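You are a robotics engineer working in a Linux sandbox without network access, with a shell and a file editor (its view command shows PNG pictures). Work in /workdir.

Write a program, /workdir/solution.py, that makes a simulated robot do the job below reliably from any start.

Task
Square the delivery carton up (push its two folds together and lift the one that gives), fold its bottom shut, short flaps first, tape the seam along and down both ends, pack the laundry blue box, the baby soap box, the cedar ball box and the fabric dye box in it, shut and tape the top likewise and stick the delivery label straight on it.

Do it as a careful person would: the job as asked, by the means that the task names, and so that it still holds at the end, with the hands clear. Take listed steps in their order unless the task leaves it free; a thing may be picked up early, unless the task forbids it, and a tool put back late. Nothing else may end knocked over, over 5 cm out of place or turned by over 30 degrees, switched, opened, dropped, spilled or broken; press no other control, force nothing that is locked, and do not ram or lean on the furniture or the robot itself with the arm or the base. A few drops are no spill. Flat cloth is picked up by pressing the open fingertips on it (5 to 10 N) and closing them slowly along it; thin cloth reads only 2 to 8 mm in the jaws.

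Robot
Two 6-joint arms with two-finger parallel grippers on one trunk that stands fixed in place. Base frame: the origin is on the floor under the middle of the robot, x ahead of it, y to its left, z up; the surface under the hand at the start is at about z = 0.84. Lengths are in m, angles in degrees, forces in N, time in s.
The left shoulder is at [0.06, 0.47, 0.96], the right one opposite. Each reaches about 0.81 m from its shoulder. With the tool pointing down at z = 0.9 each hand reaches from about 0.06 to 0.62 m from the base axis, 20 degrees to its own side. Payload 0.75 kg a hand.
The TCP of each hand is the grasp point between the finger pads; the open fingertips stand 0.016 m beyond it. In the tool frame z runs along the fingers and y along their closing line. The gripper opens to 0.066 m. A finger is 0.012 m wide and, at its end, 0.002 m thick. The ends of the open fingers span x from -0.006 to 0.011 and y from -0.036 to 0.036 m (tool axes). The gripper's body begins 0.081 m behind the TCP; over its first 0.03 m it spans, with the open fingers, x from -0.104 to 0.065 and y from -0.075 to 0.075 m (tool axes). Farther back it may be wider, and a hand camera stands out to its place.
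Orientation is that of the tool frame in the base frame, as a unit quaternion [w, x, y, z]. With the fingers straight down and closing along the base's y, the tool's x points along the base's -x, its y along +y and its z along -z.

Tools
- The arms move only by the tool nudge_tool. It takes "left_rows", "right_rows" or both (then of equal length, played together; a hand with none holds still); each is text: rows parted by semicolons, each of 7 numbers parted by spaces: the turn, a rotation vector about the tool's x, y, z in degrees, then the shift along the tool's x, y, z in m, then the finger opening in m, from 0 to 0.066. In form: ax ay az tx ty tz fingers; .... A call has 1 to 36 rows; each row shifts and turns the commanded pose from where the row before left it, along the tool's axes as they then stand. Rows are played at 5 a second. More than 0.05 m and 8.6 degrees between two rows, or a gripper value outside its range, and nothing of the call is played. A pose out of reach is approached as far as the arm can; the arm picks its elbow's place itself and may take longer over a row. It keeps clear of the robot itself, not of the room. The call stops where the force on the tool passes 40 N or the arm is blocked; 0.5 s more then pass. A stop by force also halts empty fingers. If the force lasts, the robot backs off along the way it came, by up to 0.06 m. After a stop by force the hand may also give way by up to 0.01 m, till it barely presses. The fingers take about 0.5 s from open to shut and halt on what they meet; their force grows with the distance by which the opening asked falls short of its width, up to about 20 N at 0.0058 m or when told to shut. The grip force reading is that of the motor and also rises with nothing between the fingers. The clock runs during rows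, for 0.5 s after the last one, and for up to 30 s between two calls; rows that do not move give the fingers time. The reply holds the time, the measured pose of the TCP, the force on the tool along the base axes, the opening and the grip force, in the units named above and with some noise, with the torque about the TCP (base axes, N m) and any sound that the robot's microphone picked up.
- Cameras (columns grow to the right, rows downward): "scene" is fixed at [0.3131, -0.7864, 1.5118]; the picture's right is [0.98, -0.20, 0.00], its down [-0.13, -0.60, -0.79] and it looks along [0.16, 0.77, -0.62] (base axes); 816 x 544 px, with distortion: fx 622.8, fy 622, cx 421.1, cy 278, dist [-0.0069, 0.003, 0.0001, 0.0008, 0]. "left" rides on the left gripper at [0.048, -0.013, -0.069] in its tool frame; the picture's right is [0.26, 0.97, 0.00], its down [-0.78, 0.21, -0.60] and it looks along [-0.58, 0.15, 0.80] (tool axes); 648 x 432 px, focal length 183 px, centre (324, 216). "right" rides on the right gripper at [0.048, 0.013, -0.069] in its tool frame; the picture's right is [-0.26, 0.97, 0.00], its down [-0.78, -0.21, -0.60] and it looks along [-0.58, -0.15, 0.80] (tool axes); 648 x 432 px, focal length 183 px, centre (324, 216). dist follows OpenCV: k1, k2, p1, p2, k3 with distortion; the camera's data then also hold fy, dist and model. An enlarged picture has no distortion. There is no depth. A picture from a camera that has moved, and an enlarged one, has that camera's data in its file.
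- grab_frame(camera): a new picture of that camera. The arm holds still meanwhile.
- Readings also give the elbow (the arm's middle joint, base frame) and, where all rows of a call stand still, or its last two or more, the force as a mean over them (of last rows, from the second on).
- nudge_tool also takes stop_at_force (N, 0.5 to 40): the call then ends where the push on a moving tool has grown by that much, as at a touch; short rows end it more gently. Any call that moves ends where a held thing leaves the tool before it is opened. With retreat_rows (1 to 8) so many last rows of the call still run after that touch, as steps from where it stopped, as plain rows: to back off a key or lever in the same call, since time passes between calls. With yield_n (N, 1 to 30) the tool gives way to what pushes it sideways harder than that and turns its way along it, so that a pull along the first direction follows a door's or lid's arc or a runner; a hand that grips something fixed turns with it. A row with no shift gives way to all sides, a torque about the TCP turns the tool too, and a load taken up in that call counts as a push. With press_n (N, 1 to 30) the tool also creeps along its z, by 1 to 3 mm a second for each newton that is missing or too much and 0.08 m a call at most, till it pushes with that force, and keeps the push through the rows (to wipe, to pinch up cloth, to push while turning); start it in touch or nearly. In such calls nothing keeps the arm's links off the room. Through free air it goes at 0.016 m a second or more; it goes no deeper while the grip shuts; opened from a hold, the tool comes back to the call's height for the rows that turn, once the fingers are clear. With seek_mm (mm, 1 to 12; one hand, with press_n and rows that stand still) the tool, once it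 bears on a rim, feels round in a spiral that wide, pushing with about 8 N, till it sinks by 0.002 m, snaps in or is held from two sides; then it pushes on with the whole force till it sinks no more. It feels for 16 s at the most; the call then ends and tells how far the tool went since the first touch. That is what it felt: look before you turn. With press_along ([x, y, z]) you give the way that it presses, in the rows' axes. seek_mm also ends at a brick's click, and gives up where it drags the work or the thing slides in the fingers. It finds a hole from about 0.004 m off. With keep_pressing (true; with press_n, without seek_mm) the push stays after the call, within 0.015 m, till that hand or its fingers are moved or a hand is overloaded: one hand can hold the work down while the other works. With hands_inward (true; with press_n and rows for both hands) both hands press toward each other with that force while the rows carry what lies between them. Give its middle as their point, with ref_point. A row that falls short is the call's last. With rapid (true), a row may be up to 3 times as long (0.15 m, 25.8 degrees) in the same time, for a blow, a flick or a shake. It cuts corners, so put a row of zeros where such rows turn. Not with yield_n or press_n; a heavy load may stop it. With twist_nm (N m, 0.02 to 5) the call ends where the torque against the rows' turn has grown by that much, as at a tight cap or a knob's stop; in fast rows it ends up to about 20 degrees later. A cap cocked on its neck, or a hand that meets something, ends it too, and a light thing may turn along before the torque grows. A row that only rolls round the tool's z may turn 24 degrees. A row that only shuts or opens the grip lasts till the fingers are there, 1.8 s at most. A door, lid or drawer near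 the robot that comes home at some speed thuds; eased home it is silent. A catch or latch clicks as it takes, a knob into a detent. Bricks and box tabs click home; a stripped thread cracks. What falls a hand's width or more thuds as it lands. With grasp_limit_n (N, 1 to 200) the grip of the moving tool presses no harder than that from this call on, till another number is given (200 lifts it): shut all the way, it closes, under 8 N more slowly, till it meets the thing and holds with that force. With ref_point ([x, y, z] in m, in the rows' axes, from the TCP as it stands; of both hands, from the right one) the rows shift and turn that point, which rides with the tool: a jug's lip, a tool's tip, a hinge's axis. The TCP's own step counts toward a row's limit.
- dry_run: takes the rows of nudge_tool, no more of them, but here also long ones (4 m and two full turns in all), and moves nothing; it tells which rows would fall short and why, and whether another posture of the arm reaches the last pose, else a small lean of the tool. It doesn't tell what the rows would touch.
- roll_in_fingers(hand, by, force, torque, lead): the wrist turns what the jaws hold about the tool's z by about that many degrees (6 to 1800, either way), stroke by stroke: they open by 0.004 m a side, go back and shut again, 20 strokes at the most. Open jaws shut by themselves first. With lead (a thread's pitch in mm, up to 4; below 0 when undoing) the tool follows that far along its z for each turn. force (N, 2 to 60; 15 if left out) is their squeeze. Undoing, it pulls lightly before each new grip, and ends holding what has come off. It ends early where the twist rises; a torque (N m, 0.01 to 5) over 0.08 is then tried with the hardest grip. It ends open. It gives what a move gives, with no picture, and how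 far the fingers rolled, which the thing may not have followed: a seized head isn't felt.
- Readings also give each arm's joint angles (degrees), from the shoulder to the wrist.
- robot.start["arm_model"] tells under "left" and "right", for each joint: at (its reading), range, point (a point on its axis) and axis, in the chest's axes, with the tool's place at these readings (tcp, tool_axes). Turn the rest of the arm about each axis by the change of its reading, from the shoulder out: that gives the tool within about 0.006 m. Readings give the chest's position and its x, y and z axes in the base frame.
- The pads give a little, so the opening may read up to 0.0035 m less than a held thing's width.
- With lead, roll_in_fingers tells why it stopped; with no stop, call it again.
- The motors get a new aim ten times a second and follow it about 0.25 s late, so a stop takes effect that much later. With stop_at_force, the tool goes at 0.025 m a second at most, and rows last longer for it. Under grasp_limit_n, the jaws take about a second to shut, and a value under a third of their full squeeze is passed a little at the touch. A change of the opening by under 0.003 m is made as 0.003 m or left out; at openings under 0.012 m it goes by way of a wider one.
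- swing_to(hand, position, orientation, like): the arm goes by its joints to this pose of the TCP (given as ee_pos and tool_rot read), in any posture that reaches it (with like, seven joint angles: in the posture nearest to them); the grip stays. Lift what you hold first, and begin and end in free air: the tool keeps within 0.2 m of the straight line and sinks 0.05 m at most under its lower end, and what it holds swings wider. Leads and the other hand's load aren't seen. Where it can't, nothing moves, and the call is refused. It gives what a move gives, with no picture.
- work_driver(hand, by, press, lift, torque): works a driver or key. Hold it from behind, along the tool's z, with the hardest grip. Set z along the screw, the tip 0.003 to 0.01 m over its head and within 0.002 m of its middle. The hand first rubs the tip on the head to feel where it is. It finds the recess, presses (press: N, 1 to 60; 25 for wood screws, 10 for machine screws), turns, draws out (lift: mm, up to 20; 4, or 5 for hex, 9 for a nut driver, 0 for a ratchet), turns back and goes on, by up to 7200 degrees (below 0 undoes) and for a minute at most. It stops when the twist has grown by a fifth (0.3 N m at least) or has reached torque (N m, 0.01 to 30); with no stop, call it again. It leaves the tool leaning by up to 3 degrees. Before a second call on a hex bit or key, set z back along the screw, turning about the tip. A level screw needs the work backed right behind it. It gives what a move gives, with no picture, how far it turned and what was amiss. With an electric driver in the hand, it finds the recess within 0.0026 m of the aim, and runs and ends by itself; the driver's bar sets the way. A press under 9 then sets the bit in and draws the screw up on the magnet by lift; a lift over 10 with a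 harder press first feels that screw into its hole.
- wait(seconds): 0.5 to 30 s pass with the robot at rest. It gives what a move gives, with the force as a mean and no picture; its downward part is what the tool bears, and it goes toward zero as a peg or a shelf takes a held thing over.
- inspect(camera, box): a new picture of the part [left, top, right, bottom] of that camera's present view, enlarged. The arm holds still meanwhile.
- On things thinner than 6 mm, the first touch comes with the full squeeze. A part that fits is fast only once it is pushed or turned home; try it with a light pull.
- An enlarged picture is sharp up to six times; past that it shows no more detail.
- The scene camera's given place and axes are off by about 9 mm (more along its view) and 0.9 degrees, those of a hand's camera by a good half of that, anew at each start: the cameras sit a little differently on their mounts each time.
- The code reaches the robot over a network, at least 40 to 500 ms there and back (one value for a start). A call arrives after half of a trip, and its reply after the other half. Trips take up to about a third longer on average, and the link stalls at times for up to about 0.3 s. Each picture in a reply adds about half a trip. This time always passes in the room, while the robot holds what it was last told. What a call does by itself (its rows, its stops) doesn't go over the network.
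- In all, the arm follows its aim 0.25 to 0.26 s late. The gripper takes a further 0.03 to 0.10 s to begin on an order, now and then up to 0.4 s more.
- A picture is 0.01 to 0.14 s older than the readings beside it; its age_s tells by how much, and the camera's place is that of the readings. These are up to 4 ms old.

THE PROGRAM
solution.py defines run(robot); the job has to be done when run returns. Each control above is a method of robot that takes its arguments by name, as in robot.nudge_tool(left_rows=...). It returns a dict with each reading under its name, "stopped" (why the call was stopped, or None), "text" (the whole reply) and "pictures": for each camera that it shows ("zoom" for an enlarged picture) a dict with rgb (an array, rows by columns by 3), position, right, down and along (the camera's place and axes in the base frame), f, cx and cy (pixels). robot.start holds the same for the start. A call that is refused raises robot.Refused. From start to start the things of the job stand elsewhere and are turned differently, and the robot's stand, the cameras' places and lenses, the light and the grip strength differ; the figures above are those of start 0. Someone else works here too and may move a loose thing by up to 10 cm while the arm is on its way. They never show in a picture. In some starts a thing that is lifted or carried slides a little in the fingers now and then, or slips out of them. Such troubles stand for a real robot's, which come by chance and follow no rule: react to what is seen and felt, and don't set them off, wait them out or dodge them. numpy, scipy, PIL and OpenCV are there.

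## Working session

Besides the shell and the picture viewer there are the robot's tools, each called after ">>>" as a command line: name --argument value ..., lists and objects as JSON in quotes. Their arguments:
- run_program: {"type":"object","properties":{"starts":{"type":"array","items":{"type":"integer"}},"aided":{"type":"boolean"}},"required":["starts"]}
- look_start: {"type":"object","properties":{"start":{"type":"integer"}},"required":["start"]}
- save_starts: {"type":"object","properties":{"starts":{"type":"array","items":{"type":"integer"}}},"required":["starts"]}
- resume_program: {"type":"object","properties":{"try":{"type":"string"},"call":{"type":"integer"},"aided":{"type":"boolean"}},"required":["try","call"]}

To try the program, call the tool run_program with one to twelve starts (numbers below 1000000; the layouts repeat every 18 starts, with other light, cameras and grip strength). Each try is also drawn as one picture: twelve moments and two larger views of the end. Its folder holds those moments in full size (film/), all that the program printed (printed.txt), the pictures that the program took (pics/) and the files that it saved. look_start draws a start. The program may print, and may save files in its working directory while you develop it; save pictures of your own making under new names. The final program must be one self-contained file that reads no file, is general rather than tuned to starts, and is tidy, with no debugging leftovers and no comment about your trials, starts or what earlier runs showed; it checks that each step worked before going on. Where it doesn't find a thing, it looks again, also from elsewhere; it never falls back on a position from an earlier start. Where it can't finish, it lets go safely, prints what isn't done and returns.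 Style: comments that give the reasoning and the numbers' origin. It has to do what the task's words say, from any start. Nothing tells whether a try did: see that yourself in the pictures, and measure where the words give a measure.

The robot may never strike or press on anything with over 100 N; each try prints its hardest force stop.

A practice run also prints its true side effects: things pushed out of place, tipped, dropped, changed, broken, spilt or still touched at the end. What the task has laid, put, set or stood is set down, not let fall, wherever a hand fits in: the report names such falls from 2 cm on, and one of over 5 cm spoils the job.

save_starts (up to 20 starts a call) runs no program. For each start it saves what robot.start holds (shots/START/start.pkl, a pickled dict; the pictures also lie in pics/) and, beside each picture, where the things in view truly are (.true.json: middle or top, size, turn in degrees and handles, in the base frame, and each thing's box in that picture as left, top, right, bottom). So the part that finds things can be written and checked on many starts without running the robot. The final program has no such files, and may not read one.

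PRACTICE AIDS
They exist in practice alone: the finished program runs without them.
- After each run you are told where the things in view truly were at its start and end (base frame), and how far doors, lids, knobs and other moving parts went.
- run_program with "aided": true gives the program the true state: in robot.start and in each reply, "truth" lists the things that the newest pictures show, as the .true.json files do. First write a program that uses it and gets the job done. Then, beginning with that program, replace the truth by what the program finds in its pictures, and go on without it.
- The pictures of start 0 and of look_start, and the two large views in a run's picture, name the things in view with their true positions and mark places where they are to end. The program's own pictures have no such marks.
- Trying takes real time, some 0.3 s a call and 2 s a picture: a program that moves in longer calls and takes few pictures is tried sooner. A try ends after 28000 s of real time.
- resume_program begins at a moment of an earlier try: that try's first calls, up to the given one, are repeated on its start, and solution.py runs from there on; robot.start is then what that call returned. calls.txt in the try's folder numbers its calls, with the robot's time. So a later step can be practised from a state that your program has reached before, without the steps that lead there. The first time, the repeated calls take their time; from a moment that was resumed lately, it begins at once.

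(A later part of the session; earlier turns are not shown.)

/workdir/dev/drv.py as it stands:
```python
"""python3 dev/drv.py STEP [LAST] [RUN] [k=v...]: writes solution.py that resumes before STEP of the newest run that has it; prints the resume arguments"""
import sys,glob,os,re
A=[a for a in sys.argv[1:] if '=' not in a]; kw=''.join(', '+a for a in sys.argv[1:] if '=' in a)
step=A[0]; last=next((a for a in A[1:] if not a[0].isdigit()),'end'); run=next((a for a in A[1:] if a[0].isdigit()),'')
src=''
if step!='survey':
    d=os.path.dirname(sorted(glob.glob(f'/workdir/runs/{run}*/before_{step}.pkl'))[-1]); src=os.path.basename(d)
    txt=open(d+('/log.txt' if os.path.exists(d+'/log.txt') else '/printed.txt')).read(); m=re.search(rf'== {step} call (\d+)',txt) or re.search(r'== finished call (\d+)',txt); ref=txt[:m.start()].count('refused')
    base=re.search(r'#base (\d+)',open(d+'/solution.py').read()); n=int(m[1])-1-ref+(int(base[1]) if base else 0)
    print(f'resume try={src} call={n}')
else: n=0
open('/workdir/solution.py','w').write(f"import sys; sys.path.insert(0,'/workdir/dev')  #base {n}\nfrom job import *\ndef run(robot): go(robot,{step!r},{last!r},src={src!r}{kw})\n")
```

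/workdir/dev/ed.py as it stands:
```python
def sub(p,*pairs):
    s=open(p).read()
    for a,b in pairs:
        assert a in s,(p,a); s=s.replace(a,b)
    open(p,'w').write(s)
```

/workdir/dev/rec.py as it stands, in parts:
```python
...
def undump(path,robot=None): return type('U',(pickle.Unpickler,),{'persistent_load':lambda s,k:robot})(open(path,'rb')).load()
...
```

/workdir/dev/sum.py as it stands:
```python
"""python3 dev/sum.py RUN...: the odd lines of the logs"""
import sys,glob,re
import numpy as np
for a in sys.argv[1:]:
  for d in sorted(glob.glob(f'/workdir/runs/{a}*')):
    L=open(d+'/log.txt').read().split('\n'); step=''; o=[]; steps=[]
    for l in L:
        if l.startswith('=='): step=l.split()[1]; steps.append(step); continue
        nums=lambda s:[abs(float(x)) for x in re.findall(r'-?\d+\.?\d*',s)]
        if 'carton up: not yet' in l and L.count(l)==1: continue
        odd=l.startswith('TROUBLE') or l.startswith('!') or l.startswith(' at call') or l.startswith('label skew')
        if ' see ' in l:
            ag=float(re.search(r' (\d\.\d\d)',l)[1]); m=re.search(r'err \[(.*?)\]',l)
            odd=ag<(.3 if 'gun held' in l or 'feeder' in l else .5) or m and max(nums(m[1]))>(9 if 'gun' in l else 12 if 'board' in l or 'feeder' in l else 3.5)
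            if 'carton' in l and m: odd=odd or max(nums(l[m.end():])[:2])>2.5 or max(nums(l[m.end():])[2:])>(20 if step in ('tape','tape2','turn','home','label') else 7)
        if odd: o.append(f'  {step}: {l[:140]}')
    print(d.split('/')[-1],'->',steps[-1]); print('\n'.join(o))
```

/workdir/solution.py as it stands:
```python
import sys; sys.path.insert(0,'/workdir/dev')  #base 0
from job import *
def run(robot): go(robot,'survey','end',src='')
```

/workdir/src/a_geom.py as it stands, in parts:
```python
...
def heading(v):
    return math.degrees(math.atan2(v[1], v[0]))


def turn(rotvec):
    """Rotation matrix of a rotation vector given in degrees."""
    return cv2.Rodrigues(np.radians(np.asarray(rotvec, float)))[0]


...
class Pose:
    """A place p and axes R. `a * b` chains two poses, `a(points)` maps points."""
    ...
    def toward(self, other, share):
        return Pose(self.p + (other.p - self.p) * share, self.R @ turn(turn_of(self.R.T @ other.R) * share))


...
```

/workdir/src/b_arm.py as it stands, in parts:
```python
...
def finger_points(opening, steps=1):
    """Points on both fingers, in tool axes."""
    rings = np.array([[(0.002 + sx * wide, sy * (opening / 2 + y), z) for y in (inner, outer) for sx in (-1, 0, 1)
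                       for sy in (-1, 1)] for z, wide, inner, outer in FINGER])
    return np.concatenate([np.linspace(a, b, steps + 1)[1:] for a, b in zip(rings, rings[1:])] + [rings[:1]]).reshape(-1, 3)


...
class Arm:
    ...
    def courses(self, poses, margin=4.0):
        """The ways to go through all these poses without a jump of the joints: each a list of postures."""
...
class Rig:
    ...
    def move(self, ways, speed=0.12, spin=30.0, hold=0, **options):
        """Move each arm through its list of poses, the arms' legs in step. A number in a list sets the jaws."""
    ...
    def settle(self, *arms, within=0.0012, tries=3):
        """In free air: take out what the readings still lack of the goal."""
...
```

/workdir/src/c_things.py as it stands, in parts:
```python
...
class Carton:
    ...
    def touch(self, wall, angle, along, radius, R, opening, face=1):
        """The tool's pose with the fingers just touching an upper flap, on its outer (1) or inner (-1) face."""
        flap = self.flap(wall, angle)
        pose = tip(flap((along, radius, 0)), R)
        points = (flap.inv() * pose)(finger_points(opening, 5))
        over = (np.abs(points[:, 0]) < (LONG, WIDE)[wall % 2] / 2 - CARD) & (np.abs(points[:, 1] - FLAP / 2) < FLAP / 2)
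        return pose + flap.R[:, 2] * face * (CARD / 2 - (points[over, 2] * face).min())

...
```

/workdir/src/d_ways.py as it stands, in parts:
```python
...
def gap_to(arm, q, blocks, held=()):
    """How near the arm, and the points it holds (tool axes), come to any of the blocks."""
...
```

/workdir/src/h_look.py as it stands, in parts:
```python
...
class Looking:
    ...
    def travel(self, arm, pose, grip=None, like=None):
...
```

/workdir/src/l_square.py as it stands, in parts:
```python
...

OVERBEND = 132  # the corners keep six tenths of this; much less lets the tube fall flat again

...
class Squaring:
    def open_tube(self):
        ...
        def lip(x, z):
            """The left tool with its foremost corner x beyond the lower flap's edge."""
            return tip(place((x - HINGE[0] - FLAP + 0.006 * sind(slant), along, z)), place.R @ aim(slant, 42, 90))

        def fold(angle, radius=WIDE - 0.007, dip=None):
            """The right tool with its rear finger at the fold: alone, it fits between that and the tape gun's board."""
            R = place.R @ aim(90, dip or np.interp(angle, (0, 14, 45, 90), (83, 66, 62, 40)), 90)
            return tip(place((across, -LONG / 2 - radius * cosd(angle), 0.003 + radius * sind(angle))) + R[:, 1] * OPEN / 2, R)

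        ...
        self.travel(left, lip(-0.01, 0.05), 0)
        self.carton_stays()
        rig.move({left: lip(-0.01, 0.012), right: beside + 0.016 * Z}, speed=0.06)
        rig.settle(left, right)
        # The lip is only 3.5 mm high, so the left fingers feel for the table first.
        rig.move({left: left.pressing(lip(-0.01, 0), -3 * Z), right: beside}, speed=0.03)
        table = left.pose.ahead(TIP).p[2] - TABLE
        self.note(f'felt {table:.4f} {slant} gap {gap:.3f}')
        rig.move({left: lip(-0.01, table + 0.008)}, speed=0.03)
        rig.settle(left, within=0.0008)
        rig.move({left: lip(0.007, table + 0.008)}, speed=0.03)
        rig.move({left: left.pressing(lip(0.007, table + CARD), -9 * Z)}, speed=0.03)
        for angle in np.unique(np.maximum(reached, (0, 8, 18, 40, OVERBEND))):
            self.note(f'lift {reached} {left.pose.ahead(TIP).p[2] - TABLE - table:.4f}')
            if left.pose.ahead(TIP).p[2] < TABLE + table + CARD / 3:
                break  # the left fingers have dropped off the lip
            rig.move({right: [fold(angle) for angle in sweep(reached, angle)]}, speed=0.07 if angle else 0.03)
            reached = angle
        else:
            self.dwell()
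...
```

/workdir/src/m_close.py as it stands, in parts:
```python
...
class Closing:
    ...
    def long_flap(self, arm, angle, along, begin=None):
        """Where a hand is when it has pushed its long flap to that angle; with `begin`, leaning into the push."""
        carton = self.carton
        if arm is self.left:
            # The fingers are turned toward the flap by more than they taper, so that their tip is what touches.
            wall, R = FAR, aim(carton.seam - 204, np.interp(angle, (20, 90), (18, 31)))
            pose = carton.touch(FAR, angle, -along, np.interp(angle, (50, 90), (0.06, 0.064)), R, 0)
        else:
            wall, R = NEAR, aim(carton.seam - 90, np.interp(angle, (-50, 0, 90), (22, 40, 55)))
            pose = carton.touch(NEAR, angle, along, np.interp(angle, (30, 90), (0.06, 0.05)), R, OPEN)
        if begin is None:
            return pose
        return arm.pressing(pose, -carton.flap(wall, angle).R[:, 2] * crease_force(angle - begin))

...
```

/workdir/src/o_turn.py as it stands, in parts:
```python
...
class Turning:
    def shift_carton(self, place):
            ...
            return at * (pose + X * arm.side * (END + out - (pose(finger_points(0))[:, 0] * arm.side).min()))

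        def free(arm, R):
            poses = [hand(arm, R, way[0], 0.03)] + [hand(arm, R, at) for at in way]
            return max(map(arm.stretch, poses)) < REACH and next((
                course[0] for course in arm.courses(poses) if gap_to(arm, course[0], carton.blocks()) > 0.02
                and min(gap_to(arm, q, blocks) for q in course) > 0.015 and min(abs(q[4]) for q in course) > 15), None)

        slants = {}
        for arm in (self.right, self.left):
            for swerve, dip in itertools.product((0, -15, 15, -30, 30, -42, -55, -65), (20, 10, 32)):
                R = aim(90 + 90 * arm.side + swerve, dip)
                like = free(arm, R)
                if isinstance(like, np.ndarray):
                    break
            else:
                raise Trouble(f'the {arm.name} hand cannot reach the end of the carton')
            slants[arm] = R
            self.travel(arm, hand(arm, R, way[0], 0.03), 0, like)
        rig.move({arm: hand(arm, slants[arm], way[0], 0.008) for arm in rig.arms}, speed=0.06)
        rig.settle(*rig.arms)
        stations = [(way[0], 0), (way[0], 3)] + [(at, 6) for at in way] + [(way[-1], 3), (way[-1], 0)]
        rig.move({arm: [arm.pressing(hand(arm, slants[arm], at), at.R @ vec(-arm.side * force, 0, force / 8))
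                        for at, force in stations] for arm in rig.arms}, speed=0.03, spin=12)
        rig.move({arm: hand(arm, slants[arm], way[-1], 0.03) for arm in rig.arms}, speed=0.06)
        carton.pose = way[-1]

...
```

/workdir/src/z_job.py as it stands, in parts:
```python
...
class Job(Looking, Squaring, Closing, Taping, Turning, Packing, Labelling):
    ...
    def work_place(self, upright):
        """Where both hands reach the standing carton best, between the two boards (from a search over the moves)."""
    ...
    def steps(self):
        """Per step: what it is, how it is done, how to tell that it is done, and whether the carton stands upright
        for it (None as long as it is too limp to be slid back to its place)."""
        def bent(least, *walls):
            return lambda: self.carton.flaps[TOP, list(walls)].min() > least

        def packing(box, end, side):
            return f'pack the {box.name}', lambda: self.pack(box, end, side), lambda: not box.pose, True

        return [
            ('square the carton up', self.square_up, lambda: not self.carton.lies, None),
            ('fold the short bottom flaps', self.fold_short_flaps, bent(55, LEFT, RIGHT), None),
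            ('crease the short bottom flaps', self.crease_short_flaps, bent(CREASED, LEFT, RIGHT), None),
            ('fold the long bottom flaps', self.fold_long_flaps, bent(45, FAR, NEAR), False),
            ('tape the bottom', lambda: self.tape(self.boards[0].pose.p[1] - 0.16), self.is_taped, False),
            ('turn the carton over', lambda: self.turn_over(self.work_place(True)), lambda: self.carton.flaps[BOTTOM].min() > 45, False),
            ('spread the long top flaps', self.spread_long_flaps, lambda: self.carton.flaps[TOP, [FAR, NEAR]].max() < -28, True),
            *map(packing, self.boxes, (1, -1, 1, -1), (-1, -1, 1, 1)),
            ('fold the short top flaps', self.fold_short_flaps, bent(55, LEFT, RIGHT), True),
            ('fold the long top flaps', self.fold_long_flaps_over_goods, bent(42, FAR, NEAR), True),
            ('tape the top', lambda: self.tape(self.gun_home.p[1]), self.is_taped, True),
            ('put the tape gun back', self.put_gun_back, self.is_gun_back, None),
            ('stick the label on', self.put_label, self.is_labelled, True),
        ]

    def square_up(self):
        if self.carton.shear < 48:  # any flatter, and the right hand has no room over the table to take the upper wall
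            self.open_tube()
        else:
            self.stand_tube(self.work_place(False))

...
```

```bash
cd /workdir/dev; cat job.py | sed -n 1,140p | cut -c1-240; cat ../src/d_ways.py
```

```text
"""dev: the real Job, with every look compared with the truth and logged"""
from rec import *
import builtins
_print=builtins.print
def _p(*a,**k):
    with open('log.txt','a') as f: _print(re.sub(r' +',' ',' '.join(map(str,a))).replace('[ ','['),file=f)
mm=lambda v,n=0:(np.asarray(v)*1000).round(n).astype(float if n else int)
def fake(T): return type('r',(),{'reply':{'truth':list(T.values())}})()
STEPS='survey square short crease long tape turn spread pack1 pack2 pack3 pack4 short2 top tape2 home label end'.split()
class Dev(Job):
    real=True; table_slant=-.65; cheat=False; verbose=False
    def __init__(s,robot):
        Job.__init__(s,robot); s.T={}
    def refusals(s,robot): return open('log.txt').read().count('refused') if os.path.exists('log.txt') else 0
    def T_(s,views=()):
        T={}
        for v in views: T.update(v.truth)
        T.update(truth(s.rig)); return T
    def shot(s,c):
        v=Job.shot(s,c); s.T.update(v.truth); return v
    def troubled(s):
        import traceback; print('  at call',s.robot._n,' < '.join(f'{f.name}:{f.lineno}' for f in traceback.extract_tb(sys.exc_info()[2])[::-1]))
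        dump(s,'trouble_%03d.pkl'%s.robot._n,s.rig); s.troubles=getattr(s,'troubles',0)+1
        if s.troubles>s.patience: raise SystemError('enough')
    patience=6
    def find_flat_carton(s):
        V=Job.find_flat_carton(s)
        if s.T:
            t=tmodel(fake(s.T)); G=place_of(s.carton)*place_of(t).inv(); p=place_of(t).p; R=rot_z(heading(G.R[:,0]))
            s.rig.gauge=G=Pose(G(p)*(1,1,0)+p*Z-R@p,R)
            for v in V: v.truth={k:h._gauged(t,G) for k,t in v.truth.items()}
            print('gauge',mm(G(p)-p),round(heading(R[:,0]),1),[a.error.round(1).tolist() for a in s.rig.arms])
        s.log('cal',V); return V
    def log(s,tag,views,*more):
        os.makedirs('looks',exist_ok=True); dump((s,views,*more),'looks/%03d_%s.pkl'%(s.robot._n,tag.replace(' ','_')),s.rig)
    def true_pose(s,thing,views=()):
        T=s.T_(views); t=T.get({'tape gun':'red tape gun'}.get(thing.name,thing.name))
        if not t: return None,None
        if thing is s.gun and thing.holder:
            P=s.right.pose.inv(); c=P(t['centre']); u=unit(c-P(t['handles'][0])-.0165*Y); w=unit(np.cross(u,Y)); return s.right.pose*Pose(c,np.column_stack([u,np.cross(w,u),w])),t
        yaw=t['yaw']+(90 if thing.name[-4:] in('abel','eder','oard') else 0)
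        return Pose(vec(*t['centre'])+Z*BOARD/2*thing.name.endswith('board'),rot_z(yaw)),t
    def seen(s,thing,views,pose,agreement):
        P,t=s.true_pose(thing,views); o=[pose.p]
        if P and thing is s.gun and thing.holder:
            I=s.right.pose.inv(); piv=lambda p:'%.1f'%math.degrees(math.asin((I*p).R[2,0])); s.true_in_hand=I*P
            o=['roller err',mm(I(pose(ROLLER))-I(P(ROLLER))),'piv',piv(pose),'true',piv(P),mm((I*P).p)]
        elif P: o=['err',mm(pose.p-P.p,1),'yaw %.1f'%wrap(heading(pose.R[:,0])-heading(P.R[:,0]),180)]+(['tilt',t['tilt']] if t['tilt'] else [])
        print(f'[{s.robot._n}] see',thing.name.split()[-1 if thing.name[-1]!='x' else 0],'held'*bool(thing.holder),'%.2f'%agreement,*o)
        s.log(thing.name+'_held'*bool(thing.holder),views,thing,pose,P)
    def see_held(s,thing,cams):
        s.true_in_hand=None; ok=Job.see_held(s,thing,cams)
        if s.cheat and thing is s.gun and s.true_in_hand: thing.in_hand=s.true_in_hand
        return ok
    def true_carton(s,views=()):
        T=s.T_(views)
        if not T: return None
        t=s.rig.tc=tmodel(fake(T),getattr(s.rig,'tc',None)); return t if t is None or t.lies else canon(t,s.carton.seam)
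    def seen_carton(s,views,c,agreement):
        t=s.true_carton(views); d=lambda a:str(np.round(a).astype(int)).replace('  ',' ')
        print(f'[{s.robot._n}] see carton %.2f'%agreement,mm(c.pose.p),'s %.0f sh %.0f'%(c.seam,c.shear),d(c.flaps[1]),*(['err',mm(c.pose.p-t.pose.p,1),'%.1f %.1f'%(wrap(c.seam-t.seam),c.shear-t.shear),d(c.flaps[1]-t.flaps[1])] if t else []
        s.log('carton',views,s.carton,c,t)
    def note(s,tag):
        t=s.true_carton() if s.verbose else None
        if t: print('  ',tag,f'n={s.robot._n}','dC',mm(t.pose.p-s.carton.pose.p),'ds %.0f sh %.0f'%(wrap(t.seam-s.carton.seam),t.shear),t.flaps[1].round().astype(int),*['%s%s op%.0f'%(a.name[0],mm(a.pose.p-a.goal.p),a.opening*1000) for a in
    def look(s,tag):
        if not s.verbose or not s.T: return
        c=s.true_carton(); R=s.right; P,_=s.true_pose(s.gun); P=P or R.pose*s.gun.in_hand; Ci=s.carton.pose.inv()
        print('  ',*mm((tag[0],tag[1]-LID)),'dC',mm((Ci*c.pose).p),'ro',mm(c.pose.inv()(P(ROLLER))-LID*Z),'miss',mm(Ci.R@tag[3]),'st',mm(Ci.R@s.steer),'piv%.0f'%math.degrees(math.asin((R.pose.inv()*P).R[2,0])),*[x[7:] for x in heard(s.rig)]
    def tl(s,tag):
        t=truth(s.rig).get('label'); Ci=s.carton.pose.inv()
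        if s.verbose: print('  ',tag,t and (mm(Ci(t['centre'])-LID*Z),'yaw %.0f'%wrap(t['yaw']-90-s.carton.seam,180),t['tilt']),'tips',*[mm(Ci(a.pose.ahead(TIP).p)-LID*Z) for a in s.rig.arms],*heard(s.rig))
def go(robot,first='survey',last='end',src=None,**kw):
    """src: run folder whose state before step `first` is taken up"""
    import traceback; builtins.print=_p
    if src: j=undump(f'/workdir/runs/{src}/before_{first}.pkl',robot); j.rig.take(robot.start)
    else: j=Dev(robot)
    vars(j).update(kw); t=time.time(); j.rig.job=j
    for name in STEPS[STEPS.index(first):STEPS.index(last)+1]:
        dump(j,f'before_{name}.pkl',j.rig); print(f'== {name} call {robot._n} t={time.time()-t:.0f} made {robot._n-1-j.refusals(robot)}')
        try: j.survey() if name=='survey' else j.clear_away() if name=='end' else j.achieve(*j.steps()[STEPS.index(name)-1])
        except Trouble as e: print('TROUBLE',e,'call',robot._n); j.troubled(); _print('TROUBLE',name,e); return j
    if name!='end': dump(j,f'before_{STEPS[STEPS.index(name)+1]}.pkl',j.rig)
    print('== finished call',robot._n,'made',robot._n-1-j.refusals(robot)); return j
def at_call(j,run,n):
    """put the arms of an undumped job where they were at that call"""
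    for l in open(f'/workdir/runs/{run}/texts.txt'):
        if l.startswith(f'#{n} '):
            for a in j.rig.arms:
                g=eval(re.search(a.name+r'_joint angles: (\[.*?\])',l)[1]); a.read=vec(*g[:2],*g[3:])*a.signs; a.q=a.q_goal=a.read+a.error; a.pose=a.goal=a.forward(a.q); a.grip=a.opening=float(re.search(a.name+r'_opening: ([\d.]+)',l)[1])
from c_things import *
# ---------------------------------------------------------------- ways through the room


def gap_to(arm, q, blocks, held=()):
    """How near the arm, and the points it holds (tool axes), come to any of the blocks."""
    joints, tool = arm.frames(q)
    elbow, wrist = joints[2][0], joints[4][0]
    near = blocks[distances(np.array([tool.p, wrist, (elbow + wrist) / 2]), blocks).min(1) < (0.35 if len(held) else 0.2)]
    if not len(near):
        return 0.06
    hand = arm.points(tool) if not len(held) else np.concatenate([arm.points(tool), tool(held)])
    # The forearm and the wrist count as a chain of balls.
    chain = np.concatenate([np.linspace(elbow, wrist, 9), np.linspace(wrist, tool.ahead(-0.13).p, 3)])
    radius = np.r_[[0.05], [0.035] * 5, [0.05] * 4, 0.04, 0.035]
    return min(distances(hand, near).min(), (distances(chain, near) - radius).min(), 0.06)


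def find_way(arm, start, end, blocks, held, clear):
    """Joint postures from start to end, such that the straight joint moves between them are free."""
    ends = [(q, arm.forward(q), min(clear, gap_to(arm, q, blocks, held) - 0.003)) for q in (start, end)]
    farthest = max([REACH] + [arm.stretch(pose) + 0.002 for _, pose, _ in ends])
    reach = vec(0.6, 0.6, 0.45, 0.2, 0.22, 0.11) * math.pi / 180  # how far a degree of each joint moves the hand

    def free(a, b):
        count = 2 + int(np.abs(a - b) @ reach / 0.02)
        for k in sorted(range(1, count), key=lambda k: -(k & -k)):
            q = a + (b - a) * k / count
            need = min([clear] + [gap + 0.15 * (np.abs(q - at) @ reach) for at, _, gap in ends])
            if gap_to(arm, q, blocks, held) < need:
                return False
        # swing_to refuses a way that strays 0.2 m from the straight line or sinks 0.05 m under its ends.
        p, r = arm.forward(a).p, arm.forward(b).p
        between = [(k, arm.forward(a + (b - a) * k).p) for k in (0.25, 0.5, 0.75)]
        return all(norm(m - p - (r - p) * k) < 0.17 and m[2] > min(p[2], r[2]) - 0.035 for k, m in between)

    if free(start, end):
        return [end]
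    # Postures drawn back and up from each end, then ever more scattered ones, are tried as stations.
    random = np.random.default_rng(round(clear * 1000))
    trees = [[(start, [])], [(end, [])]]
    for attempt in range(400):
        side = attempt % 2
        root, path = trees[side][random.integers(len(trees[side])) if attempt > 12 else 0]
        pose = arm.forward(root)
        if attempt < 12:
            back, up = ((0.06, 0.06), (0, 0.1), (0.1, 0), (0.1, 0.15), (0, 0.22), (0.2, 0.2))[attempt // 2]
            q = arm.posture(pose.ahead(-back) + up * Z, root)
        else:
            q = arm.posture(pose + random.normal(0, 0.07, 3) + 0.05 * Z, root)
            if q is not None and attempt % 4 > 1:
                q = q + (trees[1 - side][0][0] - q) * vec(1, 0, 0, 1, 1, 1) * random.random(6)
        if (q is None or len(path) > 2 or arm.stretch(arm.forward(q)) > farthest
                or gap_to(arm, q, blocks, held) < clear or not free(root, q)):
            continue
        trees[side].append((q, path + [q]))
        for other, rest in sorted(trees[1 - side], key=lambda node: len(node[1]))[:8]:
            if free(q, other):
                first, second = (path + [q], rest) if side == 0 else (rest, path + [q])
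                return first + second[::-1] + [end]
    return None


def travel(rig, arm, pose, blocks, like=None, held=()):
    """Bring the hand to a pose in free air, round the blocks and the other arm."""
    other = rig.arms[arm is rig.left]
    blocks = np.concatenate([blocks, other.solid(other.q)])
    postures = arm.postures(pose, 2.0)
    if like is not None:
        postures = sorted(postures, key=lambda q: np.abs(q - like).sum())[:1]
    for clear, end in itertools.product((0.025, 0.015, 0.008), sorted(postures, key=lambda q: np.abs(q - arm.q).sum())):
        way = find_way(arm, arm.q, end, blocks, held, clear)
        if way:
            for q in way:
                rig.swing(arm, q)
            return
    raise Trouble(f'the {arm.name} hand has no free way to {pose.p.round(3)}')
```

```bash
cd /workdir/dev; cat > /tmp/e2.py <<'EOF'
import sys; sys.path.insert(0,'/workdir/dev')
from ed import sub
sub('/workdir/src/l_square.py',
("(83, 66, 62, 40)","(79, 66, 62, 40)"),
("""        rig.move({left: lip(-0.01, table + 0.008)}, speed=0.03)
        rig.settle(left, within=0.0008)
        rig.move({left: lip(0.007, table + 0.008)}, speed=0.03)
""","""        rig.move({left: lip(-0.01, table + 0.007)}, speed=0.03)
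        rig.settle(left, within=0.002)
        rig.move({left: lip(0.007, table + 0.007)}, speed=0.03)
"""))
sub('/workdir/src/m_close.py',
("""            pose = carton.touch(NEAR, angle, along, np.interp(angle, (30, 90), (0.06, 0.05)), R, OPEN)
""","""            # Both fingers stay on the flap, one on each side of the left hand's push, or the carton would turn.
            pose = carton.touch(NEAR, angle, min(along, 0.064), np.interp(angle, (30, 90), (0.06, 0.05)), R, OPEN)
"""))
sub('/workdir/src/z_job.py',
("""            ('square the carton up', self.square_up, lambda: not self.carton.lies, None),
""","""            ('open the flat carton', self.square_up, lambda: self.carton.shear >= OPENED, None),
            ('square the carton up', self.square_up, lambda: not self.carton.lies, None),
"""),
("""        if self.carton.shear < 48:  # any flatter, and the right hand has no room over the table to take the upper wall
""","""        if self.carton.shear < OPENED:
"""))
sub('/workdir/src/l_square.py',
("""OVERBEND = 132 ""","""OPENED = 48  # any flatter, and the right hand has no room over the table to take the tube's upper wall
OVERBEND = 132 """))
sub('/workdir/dev/job.py',("'survey square short","'survey open square short"))
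EOF
python3 /tmp/e2.py; grep -n "square" drv.py sum.py | head; cat > /tmp/sh.py <<'EOF'
import sys; sys.path.insert(0,'/workdir/dev')
from job import *
j=undump('/workdir/runs/116_start22/before_turn.pkl')
carton=j.carton; place=j.work_place(False); print(carton.pose.p,carton.seam,place.p,heading(place.R[:,0]), j.gun.pose.p, j.boards[0].pose.p)
way = [carton.pose.toward(Pose(vec(*place.p[:2], carton.pose.p[2]), place.R), share) for share in np.linspace(0, 1, 5)]
blocks = j.blocks(without=carton)
def hand(arm, R, at, out=0.0):
    pose = tip(vec(arm.side * END, 0, 0.005), R)
    return at * (pose + X * arm.side * (END + out - (pose(finger_points(0))[:, 0] * arm.side).min()))
for arm in j.rig.arms:
  for swerve, dip in itertools.product((0, -15, 15, -30, 30, -42, -55, -65), (20, 10, 32)):
    R = aim(90 + 90 * arm.side + swerve, dip)
    poses = [hand(arm, R, way[0], 0.03)] + [hand(arm, R, at) for at in way]
    print(arm.name,swerve,dip,'%.3f'%max(map(arm.stretch, poses)),[(round(gap_to(arm, c[0], carton.blocks()),3),round(min(gap_to(arm, q, blocks) for q in c),3),round(min(abs(q[4]) for q in c))) for c in arm.courses(poses)])
EOF
python3 /tmp/sh.py | sed 's/np.float64//g'
```

```text
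[ 0.453 -0.176  0.966] 130.50613133853668 [ 0.433 -0.169  0.966] 118.00000000000001 [ 0.412 -0.705  0.869] [ 0.566 -0.545  0.85 ]
left 0 20 0.453 [((0.028), 0.06, 14)]
left 0 10 0.439 [((0.028), 0.06, 30)]
left 0 32 0.480 [((0.028), 0.06, 7)]
left -15 20 0.448 [((0.023), 0.06, 13), ((0.023), 0.06, 13)]
left -15 10 0.434 [((0.023), 0.06, 29)]
left -15 32 0.476 [((0.023), 0.06, 7), ((0.023), 0.06, 7)]
left 15 20 0.476 [((0.02), 0.06, 21), ((0.02), 0.06, 21)]
left 15 10 0.464 [((0.02), 0.06, 34), ((0.02), 0.06, 34)]
left 15 32 0.499 [((0.02), 0.06, 17), ((0.02), 0.06, 17)]
left -30 20 0.474 [((0.015), 0.06, 27), ((0.015), 0.06, 27)]
left -30 10 0.463 [((0.015), 0.06, 37), ((0.015), 0.06, 37)]
left -30 32 0.496 [((0.015), 0.06, 24), ((0.015), 0.06, 24)]
left 30 20 0.513 [((0.012), 0.06, 37), ((0.012), 0.06, 37)]
left 30 10 0.504 [((0.012), 0.06, 45), ((0.012), 0.06, 45)]
left 30 32 0.532 [((0.012), 0.06, 35), ((0.012), 0.06, 35)]
left -42 20 0.507 [((0.009), 0.06, 41), ((0.009), 0.06, 41)]
left -42 10 0.498 [((0.009), (0.051), 47), ((0.009), (0.051), 47)]
left -42 32 0.525 [((0.009), 0.06, 38), ((0.009), 0.06, 38)]
left -55 20 0.550 [((0.004), (0.057), 56), ((0.004), (0.057), 56)]
left -55 10 0.543 [((0.004), (0.042), 60), ((0.004), (0.042), 60)]
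left -55 32 0.562 [((0.004), 0.06, 54), ((0.004), 0.06, 54)]
left -65 20 0.583 [((0.002), (0.056), 67), ((0.002), (0.056), 67)]
left -65 10 0.579 [((0.001), (0.039), 70), ((0.001), (0.039), 70)]
left -65 32 0.588 [((0.003), 0.06, 66), ((0.003), 0.06, 66)]
right 0 20 0.625 []
right 0 10 0.627 []
right 0 32 0.621 []
right -15 20 0.581 [((0.023), 0.06, 92)]
right -15 10 0.581 [((0.023), 0.06, 96)]
right -15 32 0.581 [((0.023), 0.06, 87)]
right 15 20 0.664 []
right 15 10 0.667 []
right 15 32 0.656 []
right -30 20 0.532 [((0.015), 0.06, 78), ((0.015), 0.06, 78)]
right -30 10 0.529 [((0.015), 0.06, 84), ((0.015), 0.06, 84)]
right -30 32 0.536 [((0.015), 0.06, 73), ((0.015), 0.06, 73)]
right 30 20 0.694 []
right 30 10 0.699 []
right 30 32 0.683 []
right -42 20 0.490 [((0.009), 0.06, 67), ((0.009), 0.06, 67)]
right -42 10 0.485 [((0.009), 0.06, 74), ((0.009), 0.06, 74)]
right -42 32 0.499 [((0.009), 0.06, 61), ((0.009), 0.06, 61)]
right -55 20 0.445 [((0.004), 0.06, 55), ((0.004), 0.06, 55)]
right -55 10 0.438 [((0.004), 0.06, 64), ((0.004), 0.06, 64)]
right -55 32 0.460 [((0.004), 0.06, 48), ((0.004), 0.06, 48)]
right -65 20 0.414 [((0.002), 0.06, 45), ((0.002), 0.06, 45)]
right -65 10 0.403 [((0.001), 0.06, 57), ((0.001), 0.06, 57)]
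right -65 32 0.434 [((0.003), 0.06, 37), ((0.003), 0.06, 37)]
```

```bash
cd /workdir/dev; cat > /tmp/e3.py <<'EOF'
import sys; sys.path.insert(0,'/workdir/dev')
from ed import sub
sub('/workdir/src/o_turn.py',
("""        slants = {}
        for arm in (self.right, self.left):
""","""        slants = {}
        rig.move({arm: 0.0 for arm in rig.arms})
        for arm in (self.right, self.left):
"""),
("self.travel(arm, hand(arm, R, way[0], 0.03), 0, like)","self.travel(arm, hand(arm, R, way[0], 0.03), like=like)"))
EOF
python3 /tmp/e3.py; cd ..; python3 dev/drv.py turn turn 116_start22 verbose=True
```

```text
resume try=116_start22 call=321
```

>>> resume_program --try "116_start22" --call 321 --aided true

```text
start 22: the program ran to its end; ended at 612 s after 51 calls; force stops 0; side effects: none; picture: runs/117_start22/film.png
truly, at the start (base frame, m): laundry blue box middle [0.535, 0.15, 0.869], turned -90.0 degrees; delivery carton inside top [0.5, -0.165, 0.918], turned -90.0 degrees; baby soap box middle [0.535, 0.04, 0.868], turned -90.0 degrees; cedar ball box middle [0.45, 0.15, 0.87], turned -90.0 degrees; fabric dye box middle [0.45, 0.04, 0.867], turned -90.0 degrees; delivery label middle [0.66, 0.095, 0.926], turned -90.0 degrees; delivery carton front bottom flap middle [0.456, -0.165, 0.842], turned to 0.0 degrees (shut 90.0, open 0.0); delivery carton left bottom flap middle [0.46, -0.13, 0.848], turned to 0.0 degrees (shut 90.0, open 0.0); delivery carton back bottom flap middle [0.456, -0.315, 0.851], turned to 0.0 degrees (shut 90.0, open 0.0); delivery carton right bottom flap middle [0.46, -0.35, 0.844], turned to -0.0 degrees (shut 90.0, open 0.0); delivery carton left wall middle [0.545, -0.13, 0.848], turned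 to 2.0 degrees (shut 90.0, open 0.0); delivery carton back wall middle [0.545, -0.315, 0.851], turned to 178.0 degrees (shut 90.0, open 0.0); delivery carton right wall middle [0.545, -0.35, 0.844], turned to 2.0 degrees (shut 90.0, open 0.0); goods board middle [0.58, 0.095, 0.845], turned -90.0 degrees; delivery carton left top flap middle [0.63, -0.13, 0.848], turned to 0.0 degrees (shut 90.0, open 0.0); delivery carton front top flap middle [0.634, -0.165, 0.842], turned to 0.0 degrees (shut 90.0, open 0.0)
truly, at the end (base frame, m): delivery carton middle [0.382, -0.222, 0.892], turned 131.0 degrees; laundry blue box middle [0.535, 0.15, 0.869], turned -90.0 degrees; baby soap box middle [0.535, 0.04, 0.868], turned -90.0 degrees; cedar ball box middle [0.45, 0.15, 0.87], turned -90.0 degrees; fabric dye box middle [0.45, 0.04, 0.867], turned -90.0 degrees; delivery label middle [0.66, 0.095, 0.926], turned -90.0 degrees; delivery carton right top flap middle [0.366, -0.086, 0.977], turned to 1.5 degrees (shut 90.0, open 0.0); delivery carton front top flap middle [0.382, -0.221, 0.981], turned to 0.6 degrees (shut 90.0, open 0.0); delivery carton right wall middle [0.365, -0.085, 0.893], turned to 88.1 degrees (shut 90.0, open 0.0); delivery carton back top flap middle [0.495, -0.118, 0.982], turned to 0.7 degrees (shut 90.0, open 0.0); delivery carton left top flap middle [0.511, -0.254, 0.977], turned to 1.5 degrees (shut 90.0, open 0.0); delivery carton right bottom flap middle [0.391, -0.113, 0.846], turned to 89.9 degrees (shut 90.0, open 0.0); delivery carton back wall middle [0.495, -0.118, 0.893], turned to 91.9 degrees (shut 90.0, open 0.0); delivery carton left wall middle [0.511, -0.254, 0.893], turned to 88.1 degrees (shut 90.0, open 0.0); delivery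 carton back bottom flap middle [0.466, -0.142, 0.842], turned to 89.9 degrees (shut 90.0, open 0.0); delivery carton left bottom flap middle [0.486, -0.226, 0.846], turned to 89.9 degrees (shut 90.0, open 0.0)
truly, parts that move: delivery carton front bottom flap turns from 90 (shut) to 0 (open) degrees: 0 at the start, -1.1 to 90.4 on the way, 90.2 at the end; delivery carton left bottom flap turns from 90 (shut) to 0 (open) degrees: 0 at the start, -0.6 to 150 on the way, 89.9 at the end; delivery carton back bottom flap turns from 90 (shut) to 0 (open) degrees: 0 at the start, -2.6 to 90.4 on the way, 89.9 at the end; delivery carton right bottom flap turns from 90 (shut) to 0 (open) degrees: -0 at the start, -0 to 143 on the way, 89.9 at the end; delivery carton left wall turns from 90 (shut) to 0 (open) degrees: 2 at the start, 2 to 132.2 on the way, 88.1 at the end; delivery carton back wall turns from 90 (shut) to 0 (open) degrees: 178 at the start, 47.8 to 178 on the way, 91.9 at the end; delivery carton right wall turns from 90 (shut) to 0 (open) degrees: 2 at the start, 2 to 132.2 on the way, 88.1 at the end; delivery carton left top flap turns from 90 (shut) to 0 (open) degrees: 0 at the start, 0 to 1.7 on the way, 1.5 at the end
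```

```bash
cd /workdir; cut -c1-170 runs/117_start22/log.txt; python3 dev/drv.py survey end
```

```text
== turn call 1 t=0 made 0
[18] see carton 0.85 [441 -166 966] s 123 sh 92 [87 90 85 90] err [1.2 -0.9 -0.1] 0.1 0.3 [-3 0 -5 0]
[28] see carton 0.80 [439 -165 967] s 122 sh 92 [85 90 87 90] err [-1. 0.6 0.7] -0.0 -0.1 [-5 0 -3 0]
[52] see carton 0.77 [440 -170 892] s 131 sh 89 [2 3 -4 4] err [0.4 -0.3 -0.5] 0.5 1.2 [1 1 -5 2]
== finished call 52 made 51
```

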